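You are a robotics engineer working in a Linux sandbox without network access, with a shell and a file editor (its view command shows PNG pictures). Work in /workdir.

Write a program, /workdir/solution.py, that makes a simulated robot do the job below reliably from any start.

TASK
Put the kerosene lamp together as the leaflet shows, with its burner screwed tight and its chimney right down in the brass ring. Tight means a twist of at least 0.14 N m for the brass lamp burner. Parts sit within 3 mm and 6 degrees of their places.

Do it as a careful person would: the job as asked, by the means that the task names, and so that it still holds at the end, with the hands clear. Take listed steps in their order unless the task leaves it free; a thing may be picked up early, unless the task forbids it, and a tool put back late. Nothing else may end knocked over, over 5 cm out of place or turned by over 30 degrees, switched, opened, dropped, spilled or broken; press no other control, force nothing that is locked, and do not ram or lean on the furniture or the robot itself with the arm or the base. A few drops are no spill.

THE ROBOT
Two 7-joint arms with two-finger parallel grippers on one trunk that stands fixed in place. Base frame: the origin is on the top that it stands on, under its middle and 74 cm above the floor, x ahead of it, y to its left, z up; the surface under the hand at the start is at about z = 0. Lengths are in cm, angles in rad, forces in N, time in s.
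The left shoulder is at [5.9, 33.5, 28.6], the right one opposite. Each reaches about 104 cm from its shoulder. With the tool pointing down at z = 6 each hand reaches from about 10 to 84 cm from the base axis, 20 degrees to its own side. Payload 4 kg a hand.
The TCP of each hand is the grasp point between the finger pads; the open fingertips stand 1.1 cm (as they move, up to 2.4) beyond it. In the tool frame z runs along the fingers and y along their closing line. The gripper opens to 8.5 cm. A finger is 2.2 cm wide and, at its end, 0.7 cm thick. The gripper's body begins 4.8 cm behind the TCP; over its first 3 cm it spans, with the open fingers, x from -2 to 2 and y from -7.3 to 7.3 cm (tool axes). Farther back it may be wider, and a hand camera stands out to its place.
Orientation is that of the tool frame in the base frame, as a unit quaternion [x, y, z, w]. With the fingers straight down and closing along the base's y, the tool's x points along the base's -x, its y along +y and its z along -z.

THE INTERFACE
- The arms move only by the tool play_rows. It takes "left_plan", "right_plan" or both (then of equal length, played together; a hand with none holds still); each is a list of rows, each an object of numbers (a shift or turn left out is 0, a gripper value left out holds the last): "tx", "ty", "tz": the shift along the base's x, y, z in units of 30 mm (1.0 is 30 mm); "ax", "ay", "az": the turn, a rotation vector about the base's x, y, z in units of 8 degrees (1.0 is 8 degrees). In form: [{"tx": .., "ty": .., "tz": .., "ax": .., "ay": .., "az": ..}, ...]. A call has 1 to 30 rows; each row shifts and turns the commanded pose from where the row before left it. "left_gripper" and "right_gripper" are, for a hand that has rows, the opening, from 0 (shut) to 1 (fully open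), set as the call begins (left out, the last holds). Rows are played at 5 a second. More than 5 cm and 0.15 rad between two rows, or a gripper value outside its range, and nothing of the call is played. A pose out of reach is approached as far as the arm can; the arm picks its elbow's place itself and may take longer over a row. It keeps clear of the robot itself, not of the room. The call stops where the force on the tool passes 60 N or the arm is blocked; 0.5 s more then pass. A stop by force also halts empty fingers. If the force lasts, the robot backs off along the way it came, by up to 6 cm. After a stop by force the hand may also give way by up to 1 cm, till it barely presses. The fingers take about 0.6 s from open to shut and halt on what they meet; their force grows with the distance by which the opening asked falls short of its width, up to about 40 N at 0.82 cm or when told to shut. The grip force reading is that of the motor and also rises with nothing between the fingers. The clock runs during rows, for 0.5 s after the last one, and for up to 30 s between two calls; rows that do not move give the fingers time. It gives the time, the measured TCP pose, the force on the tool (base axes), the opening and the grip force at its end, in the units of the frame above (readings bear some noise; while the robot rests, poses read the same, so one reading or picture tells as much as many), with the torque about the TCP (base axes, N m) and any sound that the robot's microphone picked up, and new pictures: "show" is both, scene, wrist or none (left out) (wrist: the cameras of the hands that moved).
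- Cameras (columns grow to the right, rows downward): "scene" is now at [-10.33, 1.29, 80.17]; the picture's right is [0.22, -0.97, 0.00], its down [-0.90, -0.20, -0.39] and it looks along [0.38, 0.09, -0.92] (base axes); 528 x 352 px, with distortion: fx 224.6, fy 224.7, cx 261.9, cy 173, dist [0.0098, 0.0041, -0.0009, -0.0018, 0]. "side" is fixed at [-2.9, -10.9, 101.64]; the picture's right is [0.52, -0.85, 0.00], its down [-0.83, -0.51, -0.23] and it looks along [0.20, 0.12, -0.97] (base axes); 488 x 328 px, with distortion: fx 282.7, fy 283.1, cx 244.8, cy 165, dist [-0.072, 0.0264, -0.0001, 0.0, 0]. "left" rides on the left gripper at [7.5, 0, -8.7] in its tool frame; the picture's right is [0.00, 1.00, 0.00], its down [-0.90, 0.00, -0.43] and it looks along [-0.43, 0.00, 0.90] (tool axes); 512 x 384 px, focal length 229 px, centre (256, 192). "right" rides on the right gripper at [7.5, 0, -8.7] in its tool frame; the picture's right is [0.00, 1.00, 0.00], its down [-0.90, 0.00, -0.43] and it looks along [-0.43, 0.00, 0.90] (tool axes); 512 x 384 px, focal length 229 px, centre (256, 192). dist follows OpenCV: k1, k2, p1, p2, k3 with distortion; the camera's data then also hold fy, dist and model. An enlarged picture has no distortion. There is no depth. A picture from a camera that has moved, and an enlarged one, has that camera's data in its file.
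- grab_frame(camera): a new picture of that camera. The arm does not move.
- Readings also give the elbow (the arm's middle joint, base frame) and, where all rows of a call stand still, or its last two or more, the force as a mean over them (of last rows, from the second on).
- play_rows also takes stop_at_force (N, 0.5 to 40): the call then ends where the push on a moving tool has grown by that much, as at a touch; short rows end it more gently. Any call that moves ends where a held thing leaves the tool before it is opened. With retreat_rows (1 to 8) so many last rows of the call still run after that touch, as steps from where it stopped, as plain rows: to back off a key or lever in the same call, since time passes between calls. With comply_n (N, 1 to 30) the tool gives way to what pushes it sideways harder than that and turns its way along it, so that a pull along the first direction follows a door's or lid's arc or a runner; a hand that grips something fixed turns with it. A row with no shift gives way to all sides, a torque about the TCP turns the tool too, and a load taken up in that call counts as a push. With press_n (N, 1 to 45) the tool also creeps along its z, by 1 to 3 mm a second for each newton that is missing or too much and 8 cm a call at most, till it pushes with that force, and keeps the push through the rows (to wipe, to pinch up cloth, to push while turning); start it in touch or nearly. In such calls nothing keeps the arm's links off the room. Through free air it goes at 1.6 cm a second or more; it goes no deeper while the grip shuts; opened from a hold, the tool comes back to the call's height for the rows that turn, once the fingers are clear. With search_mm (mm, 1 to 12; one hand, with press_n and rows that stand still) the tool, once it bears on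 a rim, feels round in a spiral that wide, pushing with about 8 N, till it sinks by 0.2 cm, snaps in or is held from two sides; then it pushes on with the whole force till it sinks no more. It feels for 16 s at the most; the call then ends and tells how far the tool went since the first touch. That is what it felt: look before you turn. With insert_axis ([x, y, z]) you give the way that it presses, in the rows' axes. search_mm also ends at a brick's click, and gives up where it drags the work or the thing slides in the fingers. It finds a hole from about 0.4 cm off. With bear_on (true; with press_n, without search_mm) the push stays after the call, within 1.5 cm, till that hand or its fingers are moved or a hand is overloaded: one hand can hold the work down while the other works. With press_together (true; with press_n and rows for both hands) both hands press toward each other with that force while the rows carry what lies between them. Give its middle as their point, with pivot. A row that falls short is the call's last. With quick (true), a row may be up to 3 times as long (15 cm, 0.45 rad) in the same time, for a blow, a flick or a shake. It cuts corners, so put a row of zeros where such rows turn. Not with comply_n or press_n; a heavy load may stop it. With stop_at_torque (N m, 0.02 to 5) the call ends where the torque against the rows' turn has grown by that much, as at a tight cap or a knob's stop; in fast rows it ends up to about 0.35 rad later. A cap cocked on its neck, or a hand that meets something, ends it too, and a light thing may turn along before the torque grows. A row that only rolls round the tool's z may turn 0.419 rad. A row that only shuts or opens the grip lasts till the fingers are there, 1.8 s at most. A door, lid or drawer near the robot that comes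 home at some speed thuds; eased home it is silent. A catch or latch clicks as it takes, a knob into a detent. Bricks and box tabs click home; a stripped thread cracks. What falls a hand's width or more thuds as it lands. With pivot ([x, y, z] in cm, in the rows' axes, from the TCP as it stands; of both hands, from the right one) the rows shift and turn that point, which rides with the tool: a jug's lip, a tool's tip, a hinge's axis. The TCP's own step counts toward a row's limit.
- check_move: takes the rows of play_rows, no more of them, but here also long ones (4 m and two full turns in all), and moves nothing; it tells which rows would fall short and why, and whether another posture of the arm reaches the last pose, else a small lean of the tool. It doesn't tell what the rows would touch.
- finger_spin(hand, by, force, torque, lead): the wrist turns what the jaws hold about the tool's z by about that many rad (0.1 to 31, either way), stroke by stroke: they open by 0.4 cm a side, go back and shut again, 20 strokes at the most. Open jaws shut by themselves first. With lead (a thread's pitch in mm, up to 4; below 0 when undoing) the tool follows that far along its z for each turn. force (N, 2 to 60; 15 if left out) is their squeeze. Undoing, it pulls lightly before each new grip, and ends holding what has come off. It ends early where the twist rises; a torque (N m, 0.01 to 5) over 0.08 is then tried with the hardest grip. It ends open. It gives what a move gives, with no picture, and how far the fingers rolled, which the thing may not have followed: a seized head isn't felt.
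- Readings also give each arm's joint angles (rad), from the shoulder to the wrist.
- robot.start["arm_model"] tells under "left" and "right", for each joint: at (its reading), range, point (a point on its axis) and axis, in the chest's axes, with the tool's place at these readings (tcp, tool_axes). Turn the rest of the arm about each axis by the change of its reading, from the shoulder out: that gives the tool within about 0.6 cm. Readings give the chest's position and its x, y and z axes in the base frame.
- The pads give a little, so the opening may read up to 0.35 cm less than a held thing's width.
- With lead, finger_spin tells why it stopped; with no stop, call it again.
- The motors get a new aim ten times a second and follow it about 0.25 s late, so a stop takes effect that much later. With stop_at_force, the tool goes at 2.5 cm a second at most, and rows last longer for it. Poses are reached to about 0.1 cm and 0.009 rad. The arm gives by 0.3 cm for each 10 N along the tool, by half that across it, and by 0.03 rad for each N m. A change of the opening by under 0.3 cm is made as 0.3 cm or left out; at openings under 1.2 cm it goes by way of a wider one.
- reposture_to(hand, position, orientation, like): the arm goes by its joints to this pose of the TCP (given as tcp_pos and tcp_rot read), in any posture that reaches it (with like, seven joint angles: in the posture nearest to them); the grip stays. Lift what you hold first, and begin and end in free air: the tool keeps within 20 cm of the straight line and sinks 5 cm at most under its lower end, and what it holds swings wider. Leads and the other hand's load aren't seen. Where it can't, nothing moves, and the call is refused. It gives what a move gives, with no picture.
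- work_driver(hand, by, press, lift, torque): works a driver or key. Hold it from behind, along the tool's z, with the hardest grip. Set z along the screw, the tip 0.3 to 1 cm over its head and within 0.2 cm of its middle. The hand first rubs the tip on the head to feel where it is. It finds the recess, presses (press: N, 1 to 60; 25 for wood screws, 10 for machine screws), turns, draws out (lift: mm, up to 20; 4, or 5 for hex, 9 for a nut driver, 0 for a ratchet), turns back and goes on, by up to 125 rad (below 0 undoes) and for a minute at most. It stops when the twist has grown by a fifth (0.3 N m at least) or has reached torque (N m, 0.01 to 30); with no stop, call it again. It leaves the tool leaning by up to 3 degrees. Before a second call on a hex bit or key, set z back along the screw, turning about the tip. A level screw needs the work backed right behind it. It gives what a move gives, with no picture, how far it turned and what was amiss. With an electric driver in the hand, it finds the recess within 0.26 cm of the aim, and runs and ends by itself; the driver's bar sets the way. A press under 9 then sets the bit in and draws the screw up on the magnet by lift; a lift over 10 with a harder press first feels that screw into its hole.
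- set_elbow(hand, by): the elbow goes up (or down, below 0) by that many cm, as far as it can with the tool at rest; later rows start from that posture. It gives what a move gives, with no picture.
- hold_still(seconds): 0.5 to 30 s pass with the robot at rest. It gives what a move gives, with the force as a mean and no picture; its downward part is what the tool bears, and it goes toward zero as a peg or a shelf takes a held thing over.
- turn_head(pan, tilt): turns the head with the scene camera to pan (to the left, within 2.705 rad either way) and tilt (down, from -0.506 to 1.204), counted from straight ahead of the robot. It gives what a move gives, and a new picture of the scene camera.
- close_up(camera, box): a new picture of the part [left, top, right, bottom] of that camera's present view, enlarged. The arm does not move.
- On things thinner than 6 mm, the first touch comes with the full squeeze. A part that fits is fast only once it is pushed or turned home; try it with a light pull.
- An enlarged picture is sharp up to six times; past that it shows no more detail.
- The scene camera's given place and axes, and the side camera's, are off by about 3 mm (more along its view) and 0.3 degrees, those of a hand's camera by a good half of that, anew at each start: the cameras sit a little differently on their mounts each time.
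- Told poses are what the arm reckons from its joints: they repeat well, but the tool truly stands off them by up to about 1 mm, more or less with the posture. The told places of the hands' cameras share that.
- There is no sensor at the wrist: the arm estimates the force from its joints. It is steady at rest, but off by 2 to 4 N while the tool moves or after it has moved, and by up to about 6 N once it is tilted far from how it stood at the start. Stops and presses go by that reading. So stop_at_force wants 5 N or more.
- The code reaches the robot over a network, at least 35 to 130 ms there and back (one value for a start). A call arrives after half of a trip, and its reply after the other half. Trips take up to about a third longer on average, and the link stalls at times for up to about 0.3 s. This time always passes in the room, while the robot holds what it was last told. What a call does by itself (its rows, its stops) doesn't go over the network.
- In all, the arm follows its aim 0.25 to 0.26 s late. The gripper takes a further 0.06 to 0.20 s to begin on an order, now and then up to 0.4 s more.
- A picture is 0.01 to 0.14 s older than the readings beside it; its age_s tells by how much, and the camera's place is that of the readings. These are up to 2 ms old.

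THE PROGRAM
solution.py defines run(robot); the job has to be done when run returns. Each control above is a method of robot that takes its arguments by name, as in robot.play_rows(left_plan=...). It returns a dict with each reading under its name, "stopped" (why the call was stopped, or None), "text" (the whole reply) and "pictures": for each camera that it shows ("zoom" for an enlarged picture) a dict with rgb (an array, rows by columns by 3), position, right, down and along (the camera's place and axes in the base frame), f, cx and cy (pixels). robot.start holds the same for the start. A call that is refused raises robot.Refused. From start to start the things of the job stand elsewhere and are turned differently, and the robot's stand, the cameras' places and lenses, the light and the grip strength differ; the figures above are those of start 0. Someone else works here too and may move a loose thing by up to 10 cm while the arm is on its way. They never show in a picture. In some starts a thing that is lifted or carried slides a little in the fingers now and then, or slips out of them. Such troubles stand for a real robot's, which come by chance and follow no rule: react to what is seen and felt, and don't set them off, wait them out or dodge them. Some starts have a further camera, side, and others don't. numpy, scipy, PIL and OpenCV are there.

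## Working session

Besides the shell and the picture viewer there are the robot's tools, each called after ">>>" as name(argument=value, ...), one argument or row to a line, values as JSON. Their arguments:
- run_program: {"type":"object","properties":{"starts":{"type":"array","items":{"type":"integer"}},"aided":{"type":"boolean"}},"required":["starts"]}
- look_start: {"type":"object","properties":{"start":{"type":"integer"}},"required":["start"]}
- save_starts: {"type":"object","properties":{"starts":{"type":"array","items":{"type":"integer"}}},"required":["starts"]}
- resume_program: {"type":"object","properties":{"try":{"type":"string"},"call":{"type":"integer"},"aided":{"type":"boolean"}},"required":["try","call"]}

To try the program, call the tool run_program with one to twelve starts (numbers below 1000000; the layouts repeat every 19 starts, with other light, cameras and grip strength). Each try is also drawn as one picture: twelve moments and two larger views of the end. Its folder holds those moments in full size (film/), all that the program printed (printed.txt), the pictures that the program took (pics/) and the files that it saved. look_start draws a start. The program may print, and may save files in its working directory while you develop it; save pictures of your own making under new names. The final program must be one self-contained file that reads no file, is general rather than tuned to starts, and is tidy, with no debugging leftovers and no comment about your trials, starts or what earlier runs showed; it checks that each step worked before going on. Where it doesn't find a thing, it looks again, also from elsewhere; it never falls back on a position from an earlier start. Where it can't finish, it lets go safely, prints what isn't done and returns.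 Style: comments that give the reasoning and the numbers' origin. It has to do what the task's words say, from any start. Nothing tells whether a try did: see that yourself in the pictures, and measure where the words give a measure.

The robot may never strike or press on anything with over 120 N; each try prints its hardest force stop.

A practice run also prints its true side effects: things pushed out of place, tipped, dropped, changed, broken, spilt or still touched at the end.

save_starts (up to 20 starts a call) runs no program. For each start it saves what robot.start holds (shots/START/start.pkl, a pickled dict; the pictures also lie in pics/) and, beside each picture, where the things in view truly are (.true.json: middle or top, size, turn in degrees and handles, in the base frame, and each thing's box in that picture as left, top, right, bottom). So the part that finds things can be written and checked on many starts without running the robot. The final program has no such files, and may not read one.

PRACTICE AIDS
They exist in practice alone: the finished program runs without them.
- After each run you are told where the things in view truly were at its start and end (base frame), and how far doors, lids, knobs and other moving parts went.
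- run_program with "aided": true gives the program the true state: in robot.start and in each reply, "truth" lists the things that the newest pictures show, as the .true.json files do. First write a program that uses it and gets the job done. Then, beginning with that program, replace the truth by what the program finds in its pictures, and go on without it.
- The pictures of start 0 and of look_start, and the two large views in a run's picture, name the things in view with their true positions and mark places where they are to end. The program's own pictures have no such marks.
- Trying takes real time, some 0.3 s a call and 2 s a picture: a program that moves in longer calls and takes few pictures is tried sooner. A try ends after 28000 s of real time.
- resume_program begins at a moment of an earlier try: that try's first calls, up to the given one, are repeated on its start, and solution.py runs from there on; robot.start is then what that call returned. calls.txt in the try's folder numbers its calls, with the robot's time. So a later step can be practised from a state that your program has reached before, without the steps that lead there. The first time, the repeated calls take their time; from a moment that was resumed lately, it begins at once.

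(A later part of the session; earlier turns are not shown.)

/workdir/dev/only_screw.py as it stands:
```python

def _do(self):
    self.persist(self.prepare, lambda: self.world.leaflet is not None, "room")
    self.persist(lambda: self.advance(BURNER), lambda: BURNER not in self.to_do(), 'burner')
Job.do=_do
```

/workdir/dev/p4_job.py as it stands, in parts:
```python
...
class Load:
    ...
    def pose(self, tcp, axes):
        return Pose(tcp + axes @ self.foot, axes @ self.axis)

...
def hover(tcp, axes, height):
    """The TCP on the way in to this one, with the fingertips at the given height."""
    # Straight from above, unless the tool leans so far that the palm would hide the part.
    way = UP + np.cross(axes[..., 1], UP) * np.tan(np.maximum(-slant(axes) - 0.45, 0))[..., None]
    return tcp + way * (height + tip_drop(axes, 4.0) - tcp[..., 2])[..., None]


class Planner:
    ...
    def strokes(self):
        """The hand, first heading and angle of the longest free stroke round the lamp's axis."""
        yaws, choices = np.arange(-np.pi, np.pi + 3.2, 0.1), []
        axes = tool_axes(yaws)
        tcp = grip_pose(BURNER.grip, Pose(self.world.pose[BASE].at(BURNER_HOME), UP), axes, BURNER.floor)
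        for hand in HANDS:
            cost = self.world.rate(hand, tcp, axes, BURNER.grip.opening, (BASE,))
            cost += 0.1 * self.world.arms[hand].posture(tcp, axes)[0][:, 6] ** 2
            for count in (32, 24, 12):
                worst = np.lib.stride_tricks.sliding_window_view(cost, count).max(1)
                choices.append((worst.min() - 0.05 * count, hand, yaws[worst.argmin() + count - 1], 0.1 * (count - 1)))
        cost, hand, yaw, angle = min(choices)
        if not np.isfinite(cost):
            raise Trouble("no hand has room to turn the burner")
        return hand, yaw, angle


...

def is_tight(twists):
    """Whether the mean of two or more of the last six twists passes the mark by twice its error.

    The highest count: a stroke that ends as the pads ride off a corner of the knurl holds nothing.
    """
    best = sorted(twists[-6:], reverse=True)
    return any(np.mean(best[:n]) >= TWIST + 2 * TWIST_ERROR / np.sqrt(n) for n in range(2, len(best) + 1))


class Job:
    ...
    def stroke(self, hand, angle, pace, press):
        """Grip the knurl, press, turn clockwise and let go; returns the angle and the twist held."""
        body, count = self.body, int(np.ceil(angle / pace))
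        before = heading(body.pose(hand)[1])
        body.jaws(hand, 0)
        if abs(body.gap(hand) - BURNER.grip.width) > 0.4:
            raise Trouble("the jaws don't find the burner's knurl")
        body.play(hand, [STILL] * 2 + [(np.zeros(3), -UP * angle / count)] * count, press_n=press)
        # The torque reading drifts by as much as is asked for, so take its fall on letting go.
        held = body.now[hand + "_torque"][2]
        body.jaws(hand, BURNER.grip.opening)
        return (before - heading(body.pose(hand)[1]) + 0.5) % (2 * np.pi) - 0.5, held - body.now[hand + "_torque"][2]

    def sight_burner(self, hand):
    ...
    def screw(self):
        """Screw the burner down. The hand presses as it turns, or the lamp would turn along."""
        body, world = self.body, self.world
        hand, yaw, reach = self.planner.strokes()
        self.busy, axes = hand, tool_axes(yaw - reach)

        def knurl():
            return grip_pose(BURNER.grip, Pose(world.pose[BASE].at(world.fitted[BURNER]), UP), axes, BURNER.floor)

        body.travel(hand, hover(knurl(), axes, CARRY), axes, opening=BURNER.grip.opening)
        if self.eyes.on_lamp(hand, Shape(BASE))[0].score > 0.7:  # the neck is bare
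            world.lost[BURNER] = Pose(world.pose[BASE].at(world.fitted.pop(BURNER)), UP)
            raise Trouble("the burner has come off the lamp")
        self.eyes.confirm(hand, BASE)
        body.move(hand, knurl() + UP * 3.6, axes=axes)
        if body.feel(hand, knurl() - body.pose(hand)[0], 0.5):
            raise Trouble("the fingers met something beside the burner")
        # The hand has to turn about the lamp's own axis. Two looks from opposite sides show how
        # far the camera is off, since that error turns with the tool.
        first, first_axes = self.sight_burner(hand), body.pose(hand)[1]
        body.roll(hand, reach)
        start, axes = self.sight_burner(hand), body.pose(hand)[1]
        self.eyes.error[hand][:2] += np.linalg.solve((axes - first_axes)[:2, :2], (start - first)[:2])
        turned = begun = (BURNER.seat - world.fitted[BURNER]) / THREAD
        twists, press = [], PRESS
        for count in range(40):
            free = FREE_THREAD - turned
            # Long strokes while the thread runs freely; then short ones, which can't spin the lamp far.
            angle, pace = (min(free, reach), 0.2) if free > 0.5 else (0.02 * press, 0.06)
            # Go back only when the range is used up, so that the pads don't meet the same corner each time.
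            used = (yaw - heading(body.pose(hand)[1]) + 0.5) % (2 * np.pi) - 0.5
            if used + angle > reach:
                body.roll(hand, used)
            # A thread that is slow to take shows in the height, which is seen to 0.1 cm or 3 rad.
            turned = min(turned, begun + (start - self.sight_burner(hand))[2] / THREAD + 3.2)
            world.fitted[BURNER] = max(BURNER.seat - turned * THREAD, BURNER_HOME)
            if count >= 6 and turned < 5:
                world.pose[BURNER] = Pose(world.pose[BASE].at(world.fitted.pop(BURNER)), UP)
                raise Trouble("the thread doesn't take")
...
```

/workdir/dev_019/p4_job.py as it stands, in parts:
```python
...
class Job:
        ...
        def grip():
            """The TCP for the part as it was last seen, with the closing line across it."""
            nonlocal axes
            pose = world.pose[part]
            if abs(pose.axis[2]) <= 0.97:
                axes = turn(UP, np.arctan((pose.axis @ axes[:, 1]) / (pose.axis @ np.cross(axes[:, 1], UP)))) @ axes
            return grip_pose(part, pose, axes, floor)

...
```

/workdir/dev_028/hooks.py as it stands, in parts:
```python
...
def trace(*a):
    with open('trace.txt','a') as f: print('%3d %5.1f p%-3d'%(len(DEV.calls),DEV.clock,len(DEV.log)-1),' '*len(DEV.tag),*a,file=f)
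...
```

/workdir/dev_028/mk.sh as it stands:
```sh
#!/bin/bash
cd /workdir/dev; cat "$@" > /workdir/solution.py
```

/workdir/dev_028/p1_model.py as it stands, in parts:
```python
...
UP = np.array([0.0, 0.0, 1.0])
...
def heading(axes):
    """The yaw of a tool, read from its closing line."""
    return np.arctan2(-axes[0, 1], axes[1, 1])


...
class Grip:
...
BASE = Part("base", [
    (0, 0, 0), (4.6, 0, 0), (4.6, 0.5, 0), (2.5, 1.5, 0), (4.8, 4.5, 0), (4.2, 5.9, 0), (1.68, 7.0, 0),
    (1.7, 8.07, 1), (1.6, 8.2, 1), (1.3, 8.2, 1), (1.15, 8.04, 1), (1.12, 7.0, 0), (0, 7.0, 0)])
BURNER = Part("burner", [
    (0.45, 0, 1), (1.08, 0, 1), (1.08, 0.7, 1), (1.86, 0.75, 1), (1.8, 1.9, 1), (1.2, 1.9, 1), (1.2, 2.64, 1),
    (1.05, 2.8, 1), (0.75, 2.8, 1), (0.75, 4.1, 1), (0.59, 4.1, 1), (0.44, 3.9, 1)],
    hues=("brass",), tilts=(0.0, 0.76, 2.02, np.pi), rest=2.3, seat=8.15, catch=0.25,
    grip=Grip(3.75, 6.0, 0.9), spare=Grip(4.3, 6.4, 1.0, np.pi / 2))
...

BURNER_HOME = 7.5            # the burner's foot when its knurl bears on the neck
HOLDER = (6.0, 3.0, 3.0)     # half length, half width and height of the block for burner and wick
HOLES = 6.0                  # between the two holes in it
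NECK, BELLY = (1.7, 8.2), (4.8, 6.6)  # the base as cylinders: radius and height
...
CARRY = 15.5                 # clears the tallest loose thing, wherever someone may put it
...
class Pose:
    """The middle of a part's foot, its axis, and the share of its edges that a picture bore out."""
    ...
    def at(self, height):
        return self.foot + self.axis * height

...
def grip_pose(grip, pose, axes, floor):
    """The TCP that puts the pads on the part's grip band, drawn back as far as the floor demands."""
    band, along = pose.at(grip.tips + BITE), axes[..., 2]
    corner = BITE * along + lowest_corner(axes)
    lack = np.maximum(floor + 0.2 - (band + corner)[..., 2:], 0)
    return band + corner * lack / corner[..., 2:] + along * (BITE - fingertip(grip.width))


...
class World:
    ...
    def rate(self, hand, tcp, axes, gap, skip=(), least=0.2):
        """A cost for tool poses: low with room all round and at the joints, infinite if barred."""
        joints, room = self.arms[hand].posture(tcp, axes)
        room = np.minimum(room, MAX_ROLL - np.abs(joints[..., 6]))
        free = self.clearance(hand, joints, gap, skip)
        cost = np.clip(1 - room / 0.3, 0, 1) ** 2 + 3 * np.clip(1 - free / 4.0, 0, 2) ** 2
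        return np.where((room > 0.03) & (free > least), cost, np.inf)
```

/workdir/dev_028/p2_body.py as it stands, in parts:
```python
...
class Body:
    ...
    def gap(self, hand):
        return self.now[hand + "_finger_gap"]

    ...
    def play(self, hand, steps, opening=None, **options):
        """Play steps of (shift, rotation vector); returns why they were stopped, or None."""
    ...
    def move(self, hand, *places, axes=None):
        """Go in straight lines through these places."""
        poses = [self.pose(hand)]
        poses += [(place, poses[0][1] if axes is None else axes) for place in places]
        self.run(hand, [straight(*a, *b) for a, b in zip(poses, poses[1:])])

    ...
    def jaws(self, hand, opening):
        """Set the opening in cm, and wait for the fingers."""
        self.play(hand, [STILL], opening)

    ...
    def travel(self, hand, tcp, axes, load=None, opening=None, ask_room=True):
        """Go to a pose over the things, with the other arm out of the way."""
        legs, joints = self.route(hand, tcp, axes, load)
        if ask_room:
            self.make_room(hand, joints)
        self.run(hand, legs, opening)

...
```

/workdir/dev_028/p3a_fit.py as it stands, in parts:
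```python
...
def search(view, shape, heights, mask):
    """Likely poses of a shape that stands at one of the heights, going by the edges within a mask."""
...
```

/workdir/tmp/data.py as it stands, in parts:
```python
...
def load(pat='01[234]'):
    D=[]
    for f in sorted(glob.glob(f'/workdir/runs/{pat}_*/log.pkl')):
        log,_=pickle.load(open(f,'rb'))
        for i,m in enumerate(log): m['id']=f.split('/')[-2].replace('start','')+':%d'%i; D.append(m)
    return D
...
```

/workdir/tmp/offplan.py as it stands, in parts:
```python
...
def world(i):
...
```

```bash
cd /workdir; cat tmp/calls.py; python3 tmp/calls.py runs/029_start26 82 102 | cut -c1-330
```

```text
import pickle,sys,numpy as np
log,calls=pickle.load(open(sys.argv[1]+'/log.pkl','rb'))
a,b=int(sys.argv[2]),int(sys.argv[3]);t0=0
for i,(c,arg,r) in enumerate(calls):
    dt=r.get('clock',t0)-t0;t0=r.get('clock',t0)
    if a<=i+1<=b:
        h=arg.get('hand') or ('left' if 'left_plan' in arg else 'right')
        print(i+1,c[:6],'sim %.1f wall %.1f'%(dt,r['wall'][1]-r['wall'][0]),{k[-7:]:(round(v,2) if isinstance(v,float) else v) for k,v in arg.items() if k not in('box','position','orientation','like')},*([h[0],r[h+'_tcp_pos'],'F',r[h+'_force'],'T',r[h+'_torque'],r[h+'_finger_gap'],r[h+'_grasp_force'],np.round(r[h+'_joint angles'],1).tolist() if len(sys.argv)>4 else '',r['stopped'] or ''] if h+'_force' in r else []))
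82 play_r sim 1.2 wall 3.1 {'ht_plan': 2} r [28.98, 26.42, 10.93] F [0.6, 0.4, -0.5] T [-0.13, 0.01, -0.08] 6.0 0.0  
83 play_r sim 2.5 wall 10.3 {'ht_plan': 1, 'gripper': 0.0} r [28.95, 26.41, 10.81] F [0.3, -0.1, 0.4] T [0.07, -0.07, -0.04] 3.69 23.9  
84 play_r sim 4.8 wall 31.4 {'ht_plan': 15, 'press_n': 15.0} r [29.3, 26.45, 10.5] F [0.4, -5.9, 13.0] T [-0.27, -0.09, 0.04] 3.69 23.4  
85 play_r sim 2.3 wall 7.2 {'ht_plan': 1, 'gripper': 0.71} r [29.29, 26.44, 10.38] F [0.6, -0.3, 0.4] T [-0.03, 0.01, -0.03] 6.0 0.0  
86 close_ sim 0.0 wall 1.0 {'camera': 'right'}
87 play_r sim 1.3 wall 2.8 {'ht_plan': 2} r [28.8, 26.45, 9.61] F [0.4, -0.3, -1.2] T [0.05, 0.04, -0.1] 6.0 0.0  
88 play_r sim 1.7 wall 5.7 {'ht_plan': 1, 'gripper': 0.0} r [28.81, 26.41, 9.62] F [-0.4, -2.9, 0.1] T [0.03, -0.01, -0.11] 3.64 24.0  
89 play_r sim 2.0 wall 10.9 {'ht_plan': 7, 'press_n': 15.0} r [28.82, 26.52, 9.57] F [-1.8, -7.0, 15.1] T [0.01, 0.03, 0.07] 3.64 23.8  
90 play_r sim 1.6 wall 5.2 {'ht_plan': 1, 'gripper': 0.71} r [28.82, 26.51, 9.56] F [0.4, -0.3, 0.3] T [0.09, 0.05, -0.06] 5.96 0.1  
91 play_r sim 3.3 wall 11.0 {'ht_plan': 9} r [29.09, 26.54, 9.01] F [4.7, 0.4, 4.6] T [0.24, -0.05, -0.21] 6.08 2.4  
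92 close_ sim 0.0 wall 1.1 {'camera': 'right'}
93 play_r sim 1.2 wall 3.5 {'ht_plan': 2} r [28.91, 27.76, 10.25] F [1.5, -1.2, 0.4] T [0.19, 0.11, -0.06] 5.96 0.1  
94 play_r sim 1.2 wall 3.7 {'ht_plan': 1, 'gripper': 0.0} r [28.95, 27.78, 10.33] F [1.2, -0.8, 0.9] T [0.08, -0.03, -0.01] 3.72 24.5  
95 play_r sim 2.0 wall 8.4 {'ht_plan': 7, 'press_n': 15.0} r [28.98, 27.86, 9.67] F [0.3, -1.6, 10.1] T [0.03, 0.03, 0.1] 3.76 24.4  
96 play_r sim 1.6 wall 4.5 {'ht_plan': 1, 'gripper': 0.71} r [28.97, 27.86, 9.67] F [0.8, -0.5, 2.0] T [0.05, 0.06, -0.05] 5.96 0.1  
97 close_ sim 0.0 wall 1.4 {'camera': 'right'}
98 play_r sim 1.3 wall 2.9 {'ht_plan': 2} r [29.18, 27.58, 10.1] F [0.9, 0.5, -0.3] T [-0.1, 0.15, -0.16] 5.96 0.0  
99 play_r sim 1.7 wall 5.0 {'ht_plan': 1, 'gripper': 0.0} r [29.22, 27.6, 10.12] F [1.4, 3.1, -0.5] T [-0.08, 0.14, -0.12] 3.76 23.5  
100 play_r sim 2.0 wall 8.4 {'ht_plan': 7, 'press_n': 15.0} r [29.14, 27.73, 9.53] F [0.2, -0.4, 13.2] T [-0.1, -0.07, 0.12] 3.64 24.2  
101 play_r sim 1.4 wall 4.4 {'ht_plan': 1, 'gripper': 0.71} r [29.13, 27.72, 9.52] F [0.2, 0.3, 0.4] T [-0.08, -0.11, -0.15] 6.0 0.1  
102 close_ sim 0.0 wall 1.0 {'camera': 'right'}
```

```bash
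cd /workdir; python3 - <<'E'
import pickle,numpy as np
from scipy.spatial.transform import Rotation as R
np.set_printoptions(precision=2,suppress=True,linewidth=200)
log,calls=pickle.load(open('runs/029_start26/log.pkl','rb'))
for i,(c,a,r) in enumerate(calls):
    if 70<=i+1<=104 and c=='play_rows':
        m=R.from_quat(r['right_tcp_rot']).as_matrix()
        print(i+1,list(a.values()),r['right_tcp_pos'],m[:,2],np.array(r['right_joint angles']),r['right_elbow'])
print(calls[83][2]['text']);print(calls[84][2]['text']);print(calls[86][2]['text']);print(calls[90][2]['text'])
s=pickle.load(open('shots/7/start.pkl','rb'));print(np.array(s['arm_model']['right']['range']).T)
E
```

```text
70 [2] [29.03, 26.31, 11.07] [-0.   -0.01 -1.  ] [ 0.85  1.16 -1.06  0.95  0.94  1.44  1.07] [31.9, -4.63, 45.71]
71 [1, 0.0] [29.01, 26.31, 11.03] [-0.   -0.01 -1.  ] [ 0.85  1.17 -1.06  0.95  0.94  1.44  1.07] [31.9, -4.63, 45.71]
72 [18, 15.0] [29.13, 26.22, 10.66] [ 0.01  0.01 -1.  ] [ 1.04  0.98 -0.4   0.99  0.35  1.22 -1.77] [24.2, -3.21, 52.1]
73 [1, 0.7058823529411765] [29.13, 26.22, 10.65] [ 0.01  0.01 -1.  ] [ 1.04  0.98 -0.39  0.99  0.35  1.22 -1.77] [24.2, -3.21, 52.1]
74 [9] [29.01, 26.23, 9.77] [ 0. -0. -1.] [ 0.83  1.2  -1.12  0.97  1.01  1.44  1.04] [32.91, -4.7, 44.3]
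76 [2] [29.0, 26.37, 10.99] [ 0. -0. -1.] [ 0.84  1.19 -1.12  0.95  1.    1.46  1.04] [32.52, -4.7, 44.88]
77 [1, 0.0] [28.96, 26.39, 10.91] [-0. -0. -1.] [ 0.84  1.19 -1.12  0.95  1.    1.46  1.04] [32.5, -4.61, 44.81]
78 [18, 15.0] [29.22, 26.29, 10.35] [ 0.01  0.   -1.  ] [ 1.01  1.   -0.47  0.98  0.42  1.23 -1.81] [25.19, -3.3, 51.4]
79 [1, 0.7058823529411765] [29.21, 26.28, 10.34] [ 0.01  0.   -1.  ] [ 1.02  1.   -0.47  0.98  0.42  1.23 -1.81] [25.19, -3.3, 51.4]
80 [9] [29.01, 26.34, 9.35] [-0.  0. -1.] [ 0.84  1.18 -1.05  0.98  0.95  1.4   1.06] [32.39, -4.59, 45.0]
82 [2] [28.98, 26.42, 10.93] [-0.  0. -1.] [ 0.85  1.16 -1.06  0.95  0.94  1.43  1.07] [32.01, -4.7, 45.69]
83 [1, 0.0] [28.95, 26.41, 10.81] [-0. -0. -1.] [ 0.85  1.17 -1.05  0.95  0.94  1.43  1.07] [31.92, -4.61, 45.71]
84 [15, 15.0] [29.3, 26.45, 10.5] [ 0.01  0.   -1.  ] [ 0.99  1.02 -0.53  0.97  0.47  1.25 -1.24] [26.11, -3.5, 50.9]
85 [1, 0.7058823529411765] [29.29, 26.44, 10.38] [-0.  0. -1.] [ 0.99  1.02 -0.53  0.97  0.47  1.25 -1.23] [26.2, -3.51, 50.79]
87 [2] [28.8, 26.45, 9.61] [ 0.01 -0.   -1.  ] [ 1.    1.03 -0.52  0.98  0.47  1.24 -1.24] [25.79, -3.1, 50.61]
88 [1, 0.0] [28.81, 26.41, 9.62] [ 0. -0. -1.] [ 1.    1.03 -0.52  0.98  0.47  1.24 -1.24] [25.79, -3.1, 50.61]
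89 [7, 15.0] [28.82, 26.52, 9.57] [ 0.01  0.   -1.  ] [ 1.03  1.01 -0.45  0.99  0.41  1.22 -1.51] [24.91, -2.89, 51.11]
90 [1, 0.7058823529411765] [28.82, 26.51, 9.56] [ 0.01  0.   -1.  ] [ 1.03  1.01 -0.45  0.99  0.41  1.22 -1.51] [24.91, -2.89, 51.11]
91 [9] [29.09, 26.54, 9.01] [ 0.01  0.01 -1.  ] [ 0.86  1.16 -0.98  1.    0.9   1.35  1.06] [31.71, -4.61, 46.01]
93 [2] [28.91, 27.76, 10.25] [-0.01 -0.01 -1.  ] [ 0.91  1.18 -0.98  0.86  0.88  1.44  1.12] [30.49, -2.99, 45.09]
94 [1, 0.0] [28.95, 27.78, 10.33] [-0.01 -0.01 -1.  ] [ 0.91  1.18 -0.98  0.86  0.88  1.44  1.12] [30.51, -3.1, 45.19]
95 [7, 15.0] [28.98, 27.86, 9.67] [-0.01 -0.   -1.  ] [ 0.91  1.17 -0.93  0.88  0.83  1.4   0.84] [30.21, -3.09, 45.71]
96 [1, 0.7058823529411765] [28.97, 27.86, 9.67] [-0.01 -0.   -1.  ] [ 0.91  1.16 -0.92  0.88  0.83  1.4   0.84] [30.12, -3.11, 45.69]
98 [2] [29.18, 27.58, 10.1] [-0.01 -0.   -1.  ] [ 0.91  1.16 -0.92  0.89  0.83  1.4   0.83] [30.32, -3.4, 46.0]
99 [1, 0.0] [29.22, 27.6, 10.12] [-0. -0. -1.] [ 0.9   1.15 -0.92  0.89  0.83  1.4   0.83] [30.32, -3.4, 46.1]
100 [7, 15.0] [29.14, 27.73, 9.53] [-0.  0. -1.] [ 0.92  1.14 -0.86  0.9   0.78  1.36  0.55] [29.81, -3.31, 46.5]
101 [1, 0.7058823529411765] [29.13, 27.72, 9.52] [-0.  0. -1.] [ 0.92  1.14 -0.86  0.9   0.78  1.36  0.55] [29.69, -3.2, 46.5]
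103 [4] [29.11, 27.62, 16.92] [-0. -0. -1.] [ 0.95  1.07 -0.87  0.78  0.73  1.52  0.6 ] [27.99, -3.7, 49.28]
104 [30] [41.52, -29.94, 40.18] [-0.    0.01 -1.  ] [-0.46  0.14 -0.63  1.43  0.08  1.59 -0.02] [10.7, -35.98, 70.32]
clock: 152.9
left_tcp_pos: [24.89, 52.34, 41.99]
left_tcp_rot: [0.919, 0.393, 0.001, -0.001]
left_force: [-0.8, -2.2, -0.4]
left_torque: [0.15, -0.23, 0.09]
left_finger_gap: 6.04
left_grasp_force: 0.0
left_joint angles: [-0.059, -0.15, 0.611, 1.611, 0.089, 1.655, -0.136]
left_elbow: [-0.0, 33.3, 70.19]
right_tcp_pos: [29.3, 26.45, 10.5]
right_tcp_rot: [0.994, 0.106, 0.003, -0.002]
right_force: [0.4, -5.9, 13.0]
right_torque: [-0.27, -0.09, 0.04]
right_finger_gap: 3.69
right_grasp_force: 23.4
right_joint angles: [0.991, 1.019, -0.531, 0.972, 0.475, 1.25, -1.236]
right_elbow: [26.11, -3.5, 50.9]
right joints allow a turn about the tool's z of: [2.443, -4.538]
chest position: [0.02, -0.01, 28.58]
chest axes: [[1.0, 0.0, 0.0001], [0.0, 1.0, 0.0001], [-0.0001, -0.0001, 1.0]]
head pan, tilt: [0.0, 1.199]
clock: 155.2
left_tcp_pos: [24.9, 52.35, 41.98]
left_tcp_rot: [0.919, 0.393, 0.001, -0.001]
left_force: [-1.0, -2.2, -0.4]
left_mean force: [-0.96, -2.24, -0.5]
left_torque: [0.14, -0.25, 0.09]
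left_finger_gap: 6.04
left_grasp_force: 0.0
left_joint angles: [-0.059, -0.15, 0.611, 1.611, 0.089, 1.655, -0.136]
left_elbow: [-0.0, 33.3, 70.19]
right_tcp_pos: [29.29, 26.44, 10.38]
right_tcp_rot: [0.994, 0.106, -0.002, -0.002]
right_force: [0.6, -0.3, 0.4]
right_mean force: [-0.3, 0.78, 0.26]
right_torque: [-0.03, 0.01, -0.03]
right_finger_gap: 6.0
right_grasp_force: 0.0
right_joint angles: [0.988, 1.023, -0.532, 0.969, 0.468, 1.251, -1.227]
right_elbow: [26.2, -3.51, 50.79]
right joints allow a turn about the tool's z of: [2.269, -4.538]
chest position: [0.02, -0.01, 28.58]
chest axes: [[1.0, 0.0, 0.0], [0.0, 1.0, 0.0], [0.0, 0.0, 1.0]]
head pan, tilt: [0.0, 1.199]
clock: 156.5
left_tcp_pos: [24.9, 52.35, 41.98]
left_tcp_rot: [0.919, 0.393, 0.001, -0.001]
left_force: [-0.9, -2.4, -0.6]
left_torque: [0.17, -0.26, 0.09]
left_finger_gap: 6.04
left_grasp_force: 0.1
left_joint angles: [-0.059, -0.15, 0.611, 1.611, 0.089, 1.655, -0.136]
left_elbow: [-0.0, 33.3, 70.19]
right_tcp_pos: [28.8, 26.45, 9.61]
right_tcp_rot: [0.994, 0.106, 0.003, 0.001]
right_force: [0.4, -0.3, -1.2]
right_torque: [0.05, 0.04, -0.1]
right_finger_gap: 6.0
right_grasp_force: 0.0
right_joint angles: [1.002, 1.026, -0.522, 0.981, 0.475, 1.237, -1.244]
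right_elbow: [25.79, -3.1, 50.61]
right joints allow a turn about the tool's z of: [2.443, -4.538]
chest position: [0.02, -0.01, 28.58]
chest axes: [[1.0, 0.0, 0.0], [0.0, 1.0, 0.0], [0.0, 0.0, 1.0]]
head pan, tilt: [0.0, 1.199]
clock: 165.1
left_tcp_pos: [24.9, 52.34, 41.99]
left_tcp_rot: [0.919, 0.393, 0.001, -0.001]
left_force: [-0.9, -2.2, -0.7]
left_torque: [0.13, -0.24, 0.09]
left_finger_gap: 6.04
left_grasp_force: 0.1
left_joint angles: [-0.059, -0.15, 0.611, 1.611, 0.089, 1.655, -0.136]
left_elbow: [-0.0, 33.3, 70.19]
right_tcp_pos: [29.09, 26.54, 9.01]
right_tcp_rot: [0.213, 0.977, 0.007, 0.003]
right_force: [4.7, 0.4, 4.6]
right_torque: [0.24, -0.05, -0.21]
right_finger_gap: 6.08
right_grasp_force: 2.4
right_joint angles: [0.857, 1.157, -0.983, 0.997, 0.902, 1.349, 1.058]
right_elbow: [31.71, -4.61, 46.01]
right joints allow a turn about the tool's z of: [4.887, -2.094]
chest position: [0.02, -0.01, 28.58]
chest axes: [[1.0, 0.0, 0.0001], [0.0, 1.0, 0.0001], [-0.0001, -0.0001, 1.0]]
head pan, tilt: [0.0, 1.199]
[[-3.05 -2.2  -3.05  0.03 -3.05 -2.04 -3.05]
 [ 3.05  2.2   3.05  2.53  3.05  2.04  3.05]]
```

```bash
cd /workdir; python3 - <<'E'
import pickle,glob,numpy as np
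np.set_printoptions(precision=2,suppress=True,linewidth=220)
for d in sorted(glob.glob('runs/029_*'))+sorted(glob.glob('runs/026_*'))[:11]:
    log,calls=pickle.load(open(d+'/log.pkl','rb'));P=[x for x in calls if x[0]=='play_rows'];out=[]
    for i,(c,a,r) in enumerate(P):
        if 'press_n' in a and i+2<len(P):
            h='left' if 'left_plan' in a else 'right';z=[P[j][2][h+'_tcp_pos'][2] for j in (i-1,i,i+1,i+2)]
            out.append('%.1f>%.1f>%.1f>%.1f(%d)'%(*z,P[i+2][1].get(h+'_plan',0)))
    print(d[5:],h,' '.join(out[:9]))
E
```

```text
029_start19 right 11.4>10.8>10.8>10.1(9) 11.3>10.8>10.8>10.1(9) 11.2>10.7>10.7>10.0(9) 11.1>10.4>10.4>9.7(9) 11.0>10.4>10.4>9.8(9) 10.8>10.1>10.1>10.1(2) 10.2>9.7>9.7>9.0(9) 10.8>10.1>10.1>10.1(2) 10.1>10.0>10.0>10.1(2)
029_start22 left 11.4>11.3>11.3>10.7(9) 11.2>11.0>11.0>10.4(9) 11.2>11.0>11.0>10.4(9) 11.0>10.8>10.8>10.3(9) 10.9>10.7>10.7>10.1(9) 10.8>10.7>10.7>10.1(2) 10.1>10.1>10.1>9.5(9) 10.8>10.6>10.6>10.2(2) 10.2>10.2>10.2>10.3(2)
029_start23 right 11.3>10.4>10.4>9.8(9) 11.2>10.8>10.8>10.2(9) 11.1>10.8>10.8>10.1(9) 11.0>10.7>10.6>9.9(9) 11.0>10.6>10.6>9.9(9) 10.8>10.5>10.5>10.0(2) 10.0>10.0>10.0>10.0(2) 10.0>9.9>9.9>17.3(4)
029_start26 right 11.3>10.6>10.5>9.7(9) 11.2>10.8>10.8>9.9(9) 11.2>10.6>10.6>9.7(9) 11.0>10.7>10.7>9.8(9) 10.9>10.3>10.3>9.3(9) 10.8>10.5>10.4>9.6(2) 9.6>9.6>9.6>9.0(9) 10.3>9.7>9.7>10.1(2) 10.1>9.5>9.5>16.9(4)
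029_start28 left 11.3>10.6>10.6>9.8(9) 11.3>10.9>10.8>10.1(9) 11.1>10.8>10.8>10.0(9) 11.0>10.7>10.7>9.8(9) 10.9>10.5>10.5>9.8(9) 10.8>10.5>10.5>10.0(2) 10.0>10.0>10.0>9.2(9) 10.8>10.3>10.2>10.0(2) 10.0>10.0>10.0>10.0(2)
029_start29 left 11.4>10.8>10.8>10.1(7) 11.2>10.4>10.4>9.6(7) 11.2>10.6>10.6>9.8(7) 11.1>10.4>10.4>9.5(7) 11.0>10.3>10.3>9.4(7) 11.0>10.3>10.3>9.4(7) 10.9>10.2>10.2>9.4(7) 10.8>10.2>10.2>10.0(2) 9.9>9.9>9.9>9.1(7)
029_start30 right 11.3>10.7>10.7>10.0(9) 11.3>10.9>10.9>10.4(9) 11.1>10.8>10.8>10.1(9) 11.1>10.8>10.8>10.2(9) 10.9>10.7>10.7>10.0(9) 10.8>10.6>10.5>10.2(2) 10.2>10.2>10.1>10.0(2) 10.0>9.9>9.9>17.2(4)
029_start36 right 11.3>10.3>10.3>9.7(9) 11.2>10.8>10.8>10.2(9) 11.1>10.7>10.7>10.1(9) 11.1>10.6>10.6>10.1(9) 11.0>10.5>10.5>10.0(9) 10.8>10.4>10.3>10.3(2) 10.3>10.2>10.2>9.6(9) 10.8>10.2>10.2>17.4(4)
026_start19 right 11.4>10.5>10.5>9.7(9) 11.3>10.5>10.5>9.8(9) 11.2>10.7>10.7>10.0(9) 11.1>10.4>10.4>9.8(9) 10.9>10.3>10.3>9.6(8) 10.8>10.1>10.1>9.4(1) 10.7>10.1>10.1>9.6(1) 10.8>10.6>10.6>9.9(1) 10.8>10.0>10.0>9.4(1)
026_start22 left 11.3>11.1>11.1>10.6(9) 11.2>10.9>10.9>10.2(9) 11.2>11.0>11.0>10.5(9) 11.0>10.8>10.8>10.2(9) 10.9>10.7>10.7>10.2(8) 10.8>10.7>10.7>10.0(1) 10.8>10.7>10.8>10.1(1) 10.7>10.7>10.7>10.0(1) 10.8>10.7>10.7>17.4(4)
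026_start25 right 11.3>11.1>11.1>10.5(9) 11.3>11.2>11.2>10.5(9) 11.2>11.0>11.0>10.4(9) 11.0>10.8>10.8>10.2(9) 10.9>10.8>10.8>10.1(8) 10.8>10.7>10.7>10.1(1) 10.7>10.7>10.7>10.1(1) 10.6>10.6>10.6>9.8(1) 10.8>10.8>10.8>10.2(1)
026_start26 right 11.3>10.7>10.7>9.7(9) 11.3>10.9>10.8>10.0(9) 11.1>10.5>10.5>9.5(9) 11.1>10.3>10.3>9.5(9) 10.9>10.3>10.3>9.4(8) 10.8>10.2>10.2>9.3(1) 10.8>10.0>10.0>9.4(1) 10.7>10.3>10.3>9.5(1) 10.7>9.8>9.8>9.3(1)
026_start28 left 11.2>10.6>10.6>9.8(9) 11.2>10.9>10.9>10.2(9) 11.2>10.8>10.8>10.0(9) 11.0>10.7>10.6>9.8(9) 11.0>10.6>10.6>9.8(8) 10.9>10.5>10.5>9.8(1) 10.7>10.5>10.5>9.7(1) 10.8>10.5>10.5>9.8(1) 10.8>10.3>10.3>9.8(1)
026_start30 right 11.3>11.0>11.0>10.3(9) 11.2>10.9>10.9>10.2(9) 11.2>10.8>10.8>10.1(9) 11.1>10.8>10.7>10.1(9) 10.9>10.6>10.6>10.0(8) 10.8>10.4>10.4>9.8(1) 10.7>10.3>10.2>9.8(1) 10.7>10.5>10.5>9.8(1) 10.8>10.1>10.1>9.6(1)
026_start31 right 11.3>11.2>11.2>10.6(9) 11.2>11.1>11.1>10.4(9) 11.1>11.0>11.0>10.4(9) 11.1>11.0>10.9>10.3(9) 10.9>10.8>10.8>10.2(8) 10.8>10.7>10.7>10.0(1) 10.8>10.8>10.8>10.2(1) 10.7>10.7>10.7>10.1(1) 10.8>10.8>10.8>10.2(1)
026_start32 right 11.3>11.2>11.2>10.5(9) 11.3>11.1>11.1>10.4(9) 11.1>10.8>10.8>10.2(9) 11.1>10.9>10.9>10.3(9) 11.0>10.7>10.7>10.2(8) 10.9>10.6>10.6>10.0(1) 10.7>10.7>10.7>10.0(1) 10.8>10.8>10.8>10.1(1) 10.8>10.7>10.7>10.0(1)
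026_start33 right 11.3>11.0>11.0>10.2(7) 11.2>11.1>11.1>10.2(7) 11.2>11.1>11.1>10.3(7) 11.2>10.9>10.9>10.1(7) 11.1>10.9>10.9>10.1(7) 11.0>10.9>10.9>10.0(7) 10.9>10.7>10.6>9.8(6) 10.8>10.7>10.7>9.9(1) 10.7>10.7>10.7>9.8(1)
026_start35 right 11.3>11.1>11.1>10.5(9) 11.3>11.1>11.1>10.4(9) 11.2>10.9>10.9>10.3(9) 11.1>10.9>10.9>10.3(9) 11.0>10.8>10.8>10.1(8) 10.9>10.8>10.7>10.1(1) 10.8>10.8>10.8>10.1(1) 10.8>10.7>10.7>10.1(1) 10.7>10.4>10.4>17.4(4)
026_start36 right 11.3>10.4>10.3>9.7(9) 11.2>10.7>10.7>10.2(9) 11.1>10.5>10.5>10.0(9) 11.0>10.4>10.4>10.0(9) 10.9>10.4>10.4>9.9(8) 10.8>10.3>10.3>9.7(1) 10.8>10.5>10.5>10.0(1) 10.8>10.6>10.6>10.1(1) 10.8>10.1>10.0>9.7(1)
```

```bash
cd /workdir && python3 - <<'E'
p='dev/p1_model.py';s=open(p).read()
old='''BURNER_HOME = 7.5            # the burner's foot when its knurl bears on the neck
'''
new='''BURNER_HOME = 7.5            # the burner's foot when its knurl bears on the neck
KNURL = Grip(3.75, 6.0, 0.35)  # to screw it: with the whole knurl well up the pads, they slide least
'''
assert old in s;s=s.replace(old,new);open(p,'w').write(s)
p='dev/p4_job.py';s=open(p).read()
def sub(a,b):
    global s
    assert s.count(a)==1,a
    s=s.replace(a,b)
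sub('''tcp = grip_pose(BURNER.grip, Pose(self.world.pose[BASE].at(BURNER_HOME), UP), axes, BURNER.floor)''','''tcp = grip_pose(KNURL, Pose(self.world.pose[BASE].at(BURNER_HOME), UP), axes, BURNER.floor)''')
sub('''cost = self.world.rate(hand, tcp, axes, BURNER.grip.opening, (BASE,))''','''cost = self.world.rate(hand, tcp, axes, KNURL.opening, (BASE,))''')
sub('''abs(body.gap(hand) - BURNER.grip.width) > 0.4''','''abs(body.gap(hand) - KNURL.width) > 0.4''')
sub('''        body.jaws(hand, BURNER.grip.opening)
        return (before - heading(body.pose(hand)[1]) + 0.5) % (2 * np.pi) - 0.5, held - body.now[hand + "_torque"][2]
''','''        body.jaws(hand, KNURL.opening)
        twist = held - body.now[hand + "_torque"][2]
        # A press leaves the tool's aim up to 1 cm too deep. Lift, or the fingers would sweep the handle.
        body.play(hand, [(UP * 0.8, np.zeros(3))] * 2)
        return clockwise(before, body.pose(hand)[1]), twist
''')
sub('''return grip_pose(BURNER.grip, Pose(world.pose[BASE].at(world.fitted[BURNER]), UP), axes, BURNER.floor)''','''return grip_pose(KNURL, Pose(world.pose[BASE].at(world.fitted[BURNER]), UP), axes, BURNER.floor)''')
sub('''body.travel(hand, hover(knurl(), axes, CARRY), axes, opening=BURNER.grip.opening)''','''body.travel(hand, hover(knurl(), axes, CARRY), axes, opening=KNURL.opening)''')
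sub('''body.move(hand, knurl() + UP * 3.6, axes=axes)''','''body.move(hand, knurl() + UP * 4.1, axes=axes)''')
sub('''used = (yaw - heading(body.pose(hand)[1]) + 0.5) % (2 * np.pi) - 0.5''','''used = clockwise(yaw, body.pose(hand)[1])''')
sub('''def is_tight(twists):''','''def clockwise(yaw, axes):
    """How far a tool has turned clockwise from the heading yaw; a little short of it counts as below 0."""
    return (yaw - heading(axes) + 0.5) % (2 * np.pi) - 0.5


def is_tight(twists):''')
open(p,'w').write(s)
E
dev/mk.sh p1_model.py p2_body.py p3a_fit.py p3b_eyes.py p4_job.py hooks.py only_screw.py; python3 -m py_compile solution.py; cat > tmp/strokes.py <<'E'
import sys,re,glob
for f in sorted(glob.glob(f'/workdir/runs/{sys.argv[1]}_*/trace.txt')):
    out=[]
    for l in open(f):
        if 'sight_burner' in l:
            m=re.findall(r'\], (\d+), (-?[\d.]+)\)',l)
            if len(m)==2: out.append('[b%d r%d]'%(float(m[0][1]),(float(m[1][1])-float(m[0][1])+180)%360-180))
        elif m:=re.search(r'asked ([\d.]+) turned (\S+) twist (\S+)',l): out.append('%s:%s'%(m[1],m[3]))
    print(f.split('/')[-2],out[:1],' '.join(out[-15:]))
E
```

```text
(no output)
```

>>> run_program(
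  starts=[19,26,30,23,28,24,33,27],
  aided=true,
)

```text
start 19: the program ran to its end; ended at 210 s after 121 calls; force stops 0; side effects: none; picture: runs/030_start19/film.png
truly, at the start (base frame, cm): green lamp base middle [21.5, 14.2, 4.1], turned -50.0 degrees; lamp wick middle [21.9, 30.0, 4.4], turned -98.0 degrees; brass chimney ring middle [18.8, -3.0, 1.0], turned -40.0 degrees; steel flame dome middle [0.7, 24.2, 1.6], turned -175.0 degrees; glass lamp chimney middle [16.2, -22.7, 7.0], turned 48.0 degrees; brass lamp burner middle [22.7, 36.0, 4.4], turned -98.0 degrees; leaflet middle [48.2, 8.0, 13.3], turned -86.0 degrees; wooden parts holder middle [22.3, 33.0, 1.5], turned -98.0 degrees
truly, at the end (base frame, cm): green lamp base middle [21.6, 13.9, 4.1], turned -62.0 degrees; lamp wick middle [21.9, 30.0, 4.4], turned -98.0 degrees; brass chimney ring middle [18.8, -3.0, 1.0], turned -40.0 degrees; steel flame dome middle [0.7, 24.2, 1.6], turned -175.0 degrees; glass lamp chimney middle [16.2, -22.7, 7.0], turned 48.0 degrees; brass lamp burner middle [22.4, 12.4, 9.6], turned -110.0 degrees; wooden parts holder middle [22.3, 33.0, 1.5], turned -98.0 degrees
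Not done: wick, ring, dome, chimney
twists [0.01, 0.11, 0.24, 0.23] t 209.6 cpu 6

start 26: the program ran to its end; ended at 191 s after 109 calls; force stops 0; side effects: none; picture: runs/030_start26/film.png
truly, at the start (base frame, cm): green lamp base middle [27.9, 24.8, 4.1], turned 50.0 degrees; lamp wick middle [36.1, 40.2, 4.4], turned -97.0 degrees; brass chimney ring middle [7.2, -14.2, 1.0], turned 77.0 degrees; steel flame dome middle [18.6, 12.1, 1.6], turned 126.0 degrees; glass lamp chimney middle [28.7, -23.9, 7.0], turned 118.0 degrees; brass lamp burner middle [36.8, 46.1, 4.4], turned -97.0 degrees; leaflet middle [51.4, 10.2, 13.3], turned -102.0 degrees; wooden parts holder middle [36.5, 43.2, 1.5], turned -97.0 degrees
truly, at the end (base frame, cm): green lamp base middle [28.0, 25.0, 4.1], turned 50.0 degrees; lamp wick middle [36.1, 40.2, 4.4], turned -97.0 degrees; brass chimney ring middle [7.2, -14.2, 1.0], turned 77.0 degrees; steel flame dome middle [18.6, 12.1, 1.6], turned 126.0 degrees; glass lamp chimney middle [28.7, -23.9, 7.0], turned 118.0 degrees; brass lamp burner middle [29.1, 26.3, 9.6], turned -86.0 degrees; wooden parts holder middle [36.5, 43.2, 1.5], turned -97.0 degrees
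Not done: wick, ring, dome, chimney
twists [0.19, 0.25] t 190.5 cpu 6

start 30: the program ran to its end; ended at 188 s after 113 calls; force stops 0; side effects: none; picture: runs/030_start30/film.png
truly, at the start (base frame, cm): green lamp base middle [24.8, 12.1, 4.1], turned -180.0 degrees; lamp wick middle [27.1, 49.0, 4.4], turned -94.0 degrees; brass chimney ring middle [10.5, 7.8, 1.0], turned -119.0 degrees; steel flame dome middle [36.0, 64.7, 1.6], turned -57.0 degrees; glass lamp chimney middle [21.7, -8.6, 7.0], turned 26.0 degrees; brass lamp burner middle [27.5, 55.0, 4.4], turned -94.0 degrees; wooden parts holder middle [27.3, 52.0, 1.5], turned -94.0 degrees; leaflet middle [49.3, 30.8, 13.3], turned -89.0 degrees
truly, at the end (base frame, cm): green lamp base middle [24.7, 11.8, 4.1], turned 174.0 degrees; lamp wick middle [27.1, 49.0, 4.4], turned -94.0 degrees; brass chimney ring middle [10.5, 7.8, 1.0], turned -119.0 degrees; steel flame dome middle [36.0, 64.7, 1.6], turned -57.0 degrees; glass lamp chimney middle [21.7, -8.6, 7.0], turned 26.0 degrees; brass lamp burner middle [23.0, 12.0, 9.6], turned -100.0 degrees; leaflet middle [49.3, 30.8, 13.3], turned -89.0 degrees
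Not done: wick, ring, dome, chimney
twists [0.19, 0.2, 0.32] t 187.8 cpu 6

start 23: the program ran to its end; ended at 191 s after 109 calls; force stops 0; side effects: none; picture: runs/030_start23/film.png
truly, at the start (base frame, cm): green lamp base middle [22.1, 9.8, 4.1], turned 38.0 degrees; lamp wick middle [21.5, 28.6, 4.4], turned -119.0 degrees; brass chimney ring middle [19.7, -11.8, 1.0], turned 111.0 degrees; steel flame dome middle [38.1, 28.4, 1.6], turned 124.0 degrees; glass lamp chimney middle [28.9, -25.4, 7.0], turned -49.0 degrees; brass lamp burner middle [24.4, 33.8, 4.4], turned -119.0 degrees; leaflet middle [53.6, 16.4, 13.3], turned -88.0 degrees; wooden parts holder middle [23.0, 31.2, 1.5], turned -119.0 degrees
truly, at the end (base frame, cm): green lamp base middle [22.1, 10.0, 4.1], turned 37.0 degrees; lamp wick middle [21.5, 28.6, 4.4], turned -119.0 degrees; brass chimney ring middle [19.7, -11.8, 1.0], turned 111.0 degrees; steel flame dome middle [38.1, 28.4, 1.6], turned 124.0 degrees; glass lamp chimney middle [28.9, -25.4, 7.0], turned -49.0 degrees; brass lamp burner middle [23.5, 11.0, 9.6], turned -116.0 degrees; wooden parts holder middle [23.0, 31.2, 1.5], turned -119.0 degrees
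Not done: wick, ring, dome, chimney
twists [0.21, 0.25] t 190.5 cpu 6

start 28: the program ran to its end; ended at 217 s after 129 calls; force stops 0; side effects: none; picture: runs/030_start28/film.png
truly, at the start (base frame, cm): green lamp base middle [21.5, -12.0, 4.1], turned -62.0 degrees; lamp wick middle [28.8, 25.5, 4.4], turned -70.0 degrees; brass chimney ring middle [21.7, -27.3, 1.0], turned -38.0 degrees; steel flame dome middle [24.7, 5.9, 1.6], turned -154.0 degrees; glass lamp chimney middle [22.4, -44.6, 7.0], turned 148.0 degrees; brass lamp burner middle [26.8, 31.1, 4.4], turned -70.0 degrees; leaflet middle [44.5, -13.4, 13.3], turned -92.0 degrees
truly, at the end (base frame, cm): green lamp base middle [22.2, -11.9, 4.1], turned -75.0 degrees; lamp wick middle [28.8, 25.5, 4.4], turned -70.0 degrees; brass chimney ring middle [21.7, -27.3, 1.0], turned -38.0 degrees; steel flame dome middle [24.7, 5.9, 1.6], turned -154.0 degrees; glass lamp chimney middle [22.4, -44.6, 7.0], turned 148.0 degrees; brass lamp burner middle [22.6, -13.6, 9.6], turned -15.0 degrees; leaflet middle [44.5, -13.4, 13.3], turned -92.0 degrees; wooden parts holder middle [27.8, 28.3, 1.5], turned -70.0 degrees
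Not done: wick, ring, dome, chimney
twists [0.06, 0.11, 0.24, 0.23] t 217.1 cpu 9

start 24: the program ran to its end; ended at 199 s after 110 calls; force stops 0; side effects: none; picture: runs/030_start24/film.png
truly, at the start (base frame, cm): green lamp base middle [22.3, -10.5, 4.1], turned -68.0 degrees; lamp wick middle [22.2, 24.3, 4.4], turned -109.0 degrees; brass chimney ring middle [25.9, -28.5, 1.0], turned 25.0 degrees; steel flame dome middle [34.9, 2.9, 1.6], turned 154.0 degrees; glass lamp chimney middle [37.4, -30.5, 7.0], turned 106.0 degrees; brass lamp burner middle [24.2, 29.9, 4.4], turned -109.0 degrees; leaflet middle [50.8, -1.7, 13.3], turned -94.0 degrees
truly, at the end (base frame, cm): green lamp base middle [22.2, -10.4, 4.1], turned -68.0 degrees; lamp wick middle [22.2, 24.3, 4.4], turned -109.0 degrees; brass chimney ring middle [25.9, -28.5, 1.0], turned 25.0 degrees; steel flame dome middle [34.9, 2.9, 1.6], turned 154.0 degrees; glass lamp chimney middle [37.4, -30.5, 7.0], turned 106.0 degrees; brass lamp burner middle [22.9, -12.0, 9.6], turned -104.0 degrees; wooden parts holder middle [23.2, 27.1, 1.5], turned -109.0 degrees
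Not done: wick, ring, dome, chimney
twists [0.18, 0.24] t 198.6 cpu 6

start 33: the program ran to its end; ended at 475 s after 568 calls; force stops 0; side effects: none; picture: runs/030_start33/film.png
truly, at the start (base frame, cm): green lamp base middle [19.8, 21.7, 4.1], turned 80.0 degrees; lamp wick middle [27.8, 40.7, 4.4], turned -105.0 degrees; brass chimney ring middle [23.5, -5.9, 1.0], turned 179.0 degrees; steel flame dome middle [29.9, 7.6, 1.6], turned -67.0 degrees; glass lamp chimney middle [12.9, -19.1, 7.0], turned 117.0 degrees; brass lamp burner middle [29.4, 46.5, 4.4], turned -105.0 degrees; leaflet middle [50.6, -1.4, 13.3], turned -76.0 degrees; wooden parts holder middle [28.6, 43.6, 1.5], turned -105.0 degrees
truly, at the end (base frame, cm): green lamp base middle [19.6, 22.0, 4.1], turned 65.0 degrees; lamp wick middle [27.8, 40.7, 4.4], turned -105.0 degrees; brass chimney ring middle [23.5, -5.9, 1.0], turned 179.0 degrees; steel flame dome middle [29.9, 7.6, 1.6], turned -67.0 degrees; glass lamp chimney middle [12.9, -19.1, 7.0], turned 117.0 degrees; brass lamp burner middle [20.3, 23.6, 9.6], turned -103.0 degrees; wooden parts holder middle [28.6, 43.6, 1.5], turned -105.0 degrees
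burner: the burner stops 0.4 cm over its seat
burner: the burner is nowhere to be seen
burner: the burner is nowhere to be seen
burner: the burner has swung in the fingers
Not done: wick, ring, dome, chimney
twists [0.04, 0.03, 0.13, 0.21, 0.36] t 475.3 cpu 74

start 27: the program ran to its end; ended at 192 s after 114 calls; force stops 0; side effects: none; picture: runs/030_start27/film.png
truly, at the start (base frame, cm): green lamp base middle [15.8, -11.8, 4.1], turned 137.0 degrees; lamp wick middle [9.8, 10.1, 4.4], turned -102.0 degrees; brass chimney ring middle [34.0, -26.1, 1.0], turned 148.0 degrees; steel flame dome middle [35.9, 2.1, 1.6], turned 156.0 degrees; glass lamp chimney middle [34.0, -43.9, 7.0], turned 31.0 degrees; brass lamp burner middle [11.0, 16.0, 4.4], turned -102.0 degrees; leaflet middle [53.2, -14.6, 13.3], turned -95.0 degrees
truly, at the end (base frame, cm): green lamp base middle [15.7, -11.9, 4.1], turned 130.0 degrees; lamp wick middle [9.8, 10.2, 4.4], turned -102.0 degrees; brass chimney ring middle [34.0, -26.1, 1.0], turned 148.0 degrees; steel flame dome middle [35.9, 2.1, 1.6], turned 156.0 degrees; glass lamp chimney middle [34.0, -43.9, 7.0], turned 31.0 degrees; brass lamp burner middle [14.6, -10.6, 9.6], turned 175.0 degrees; leaflet middle [53.2, -14.6, 13.3], turned -95.0 degrees
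Not done: wick, ring, dome, chimney
twists [0.12, 0.2, 0.35] t 191.5 cpu 6
```

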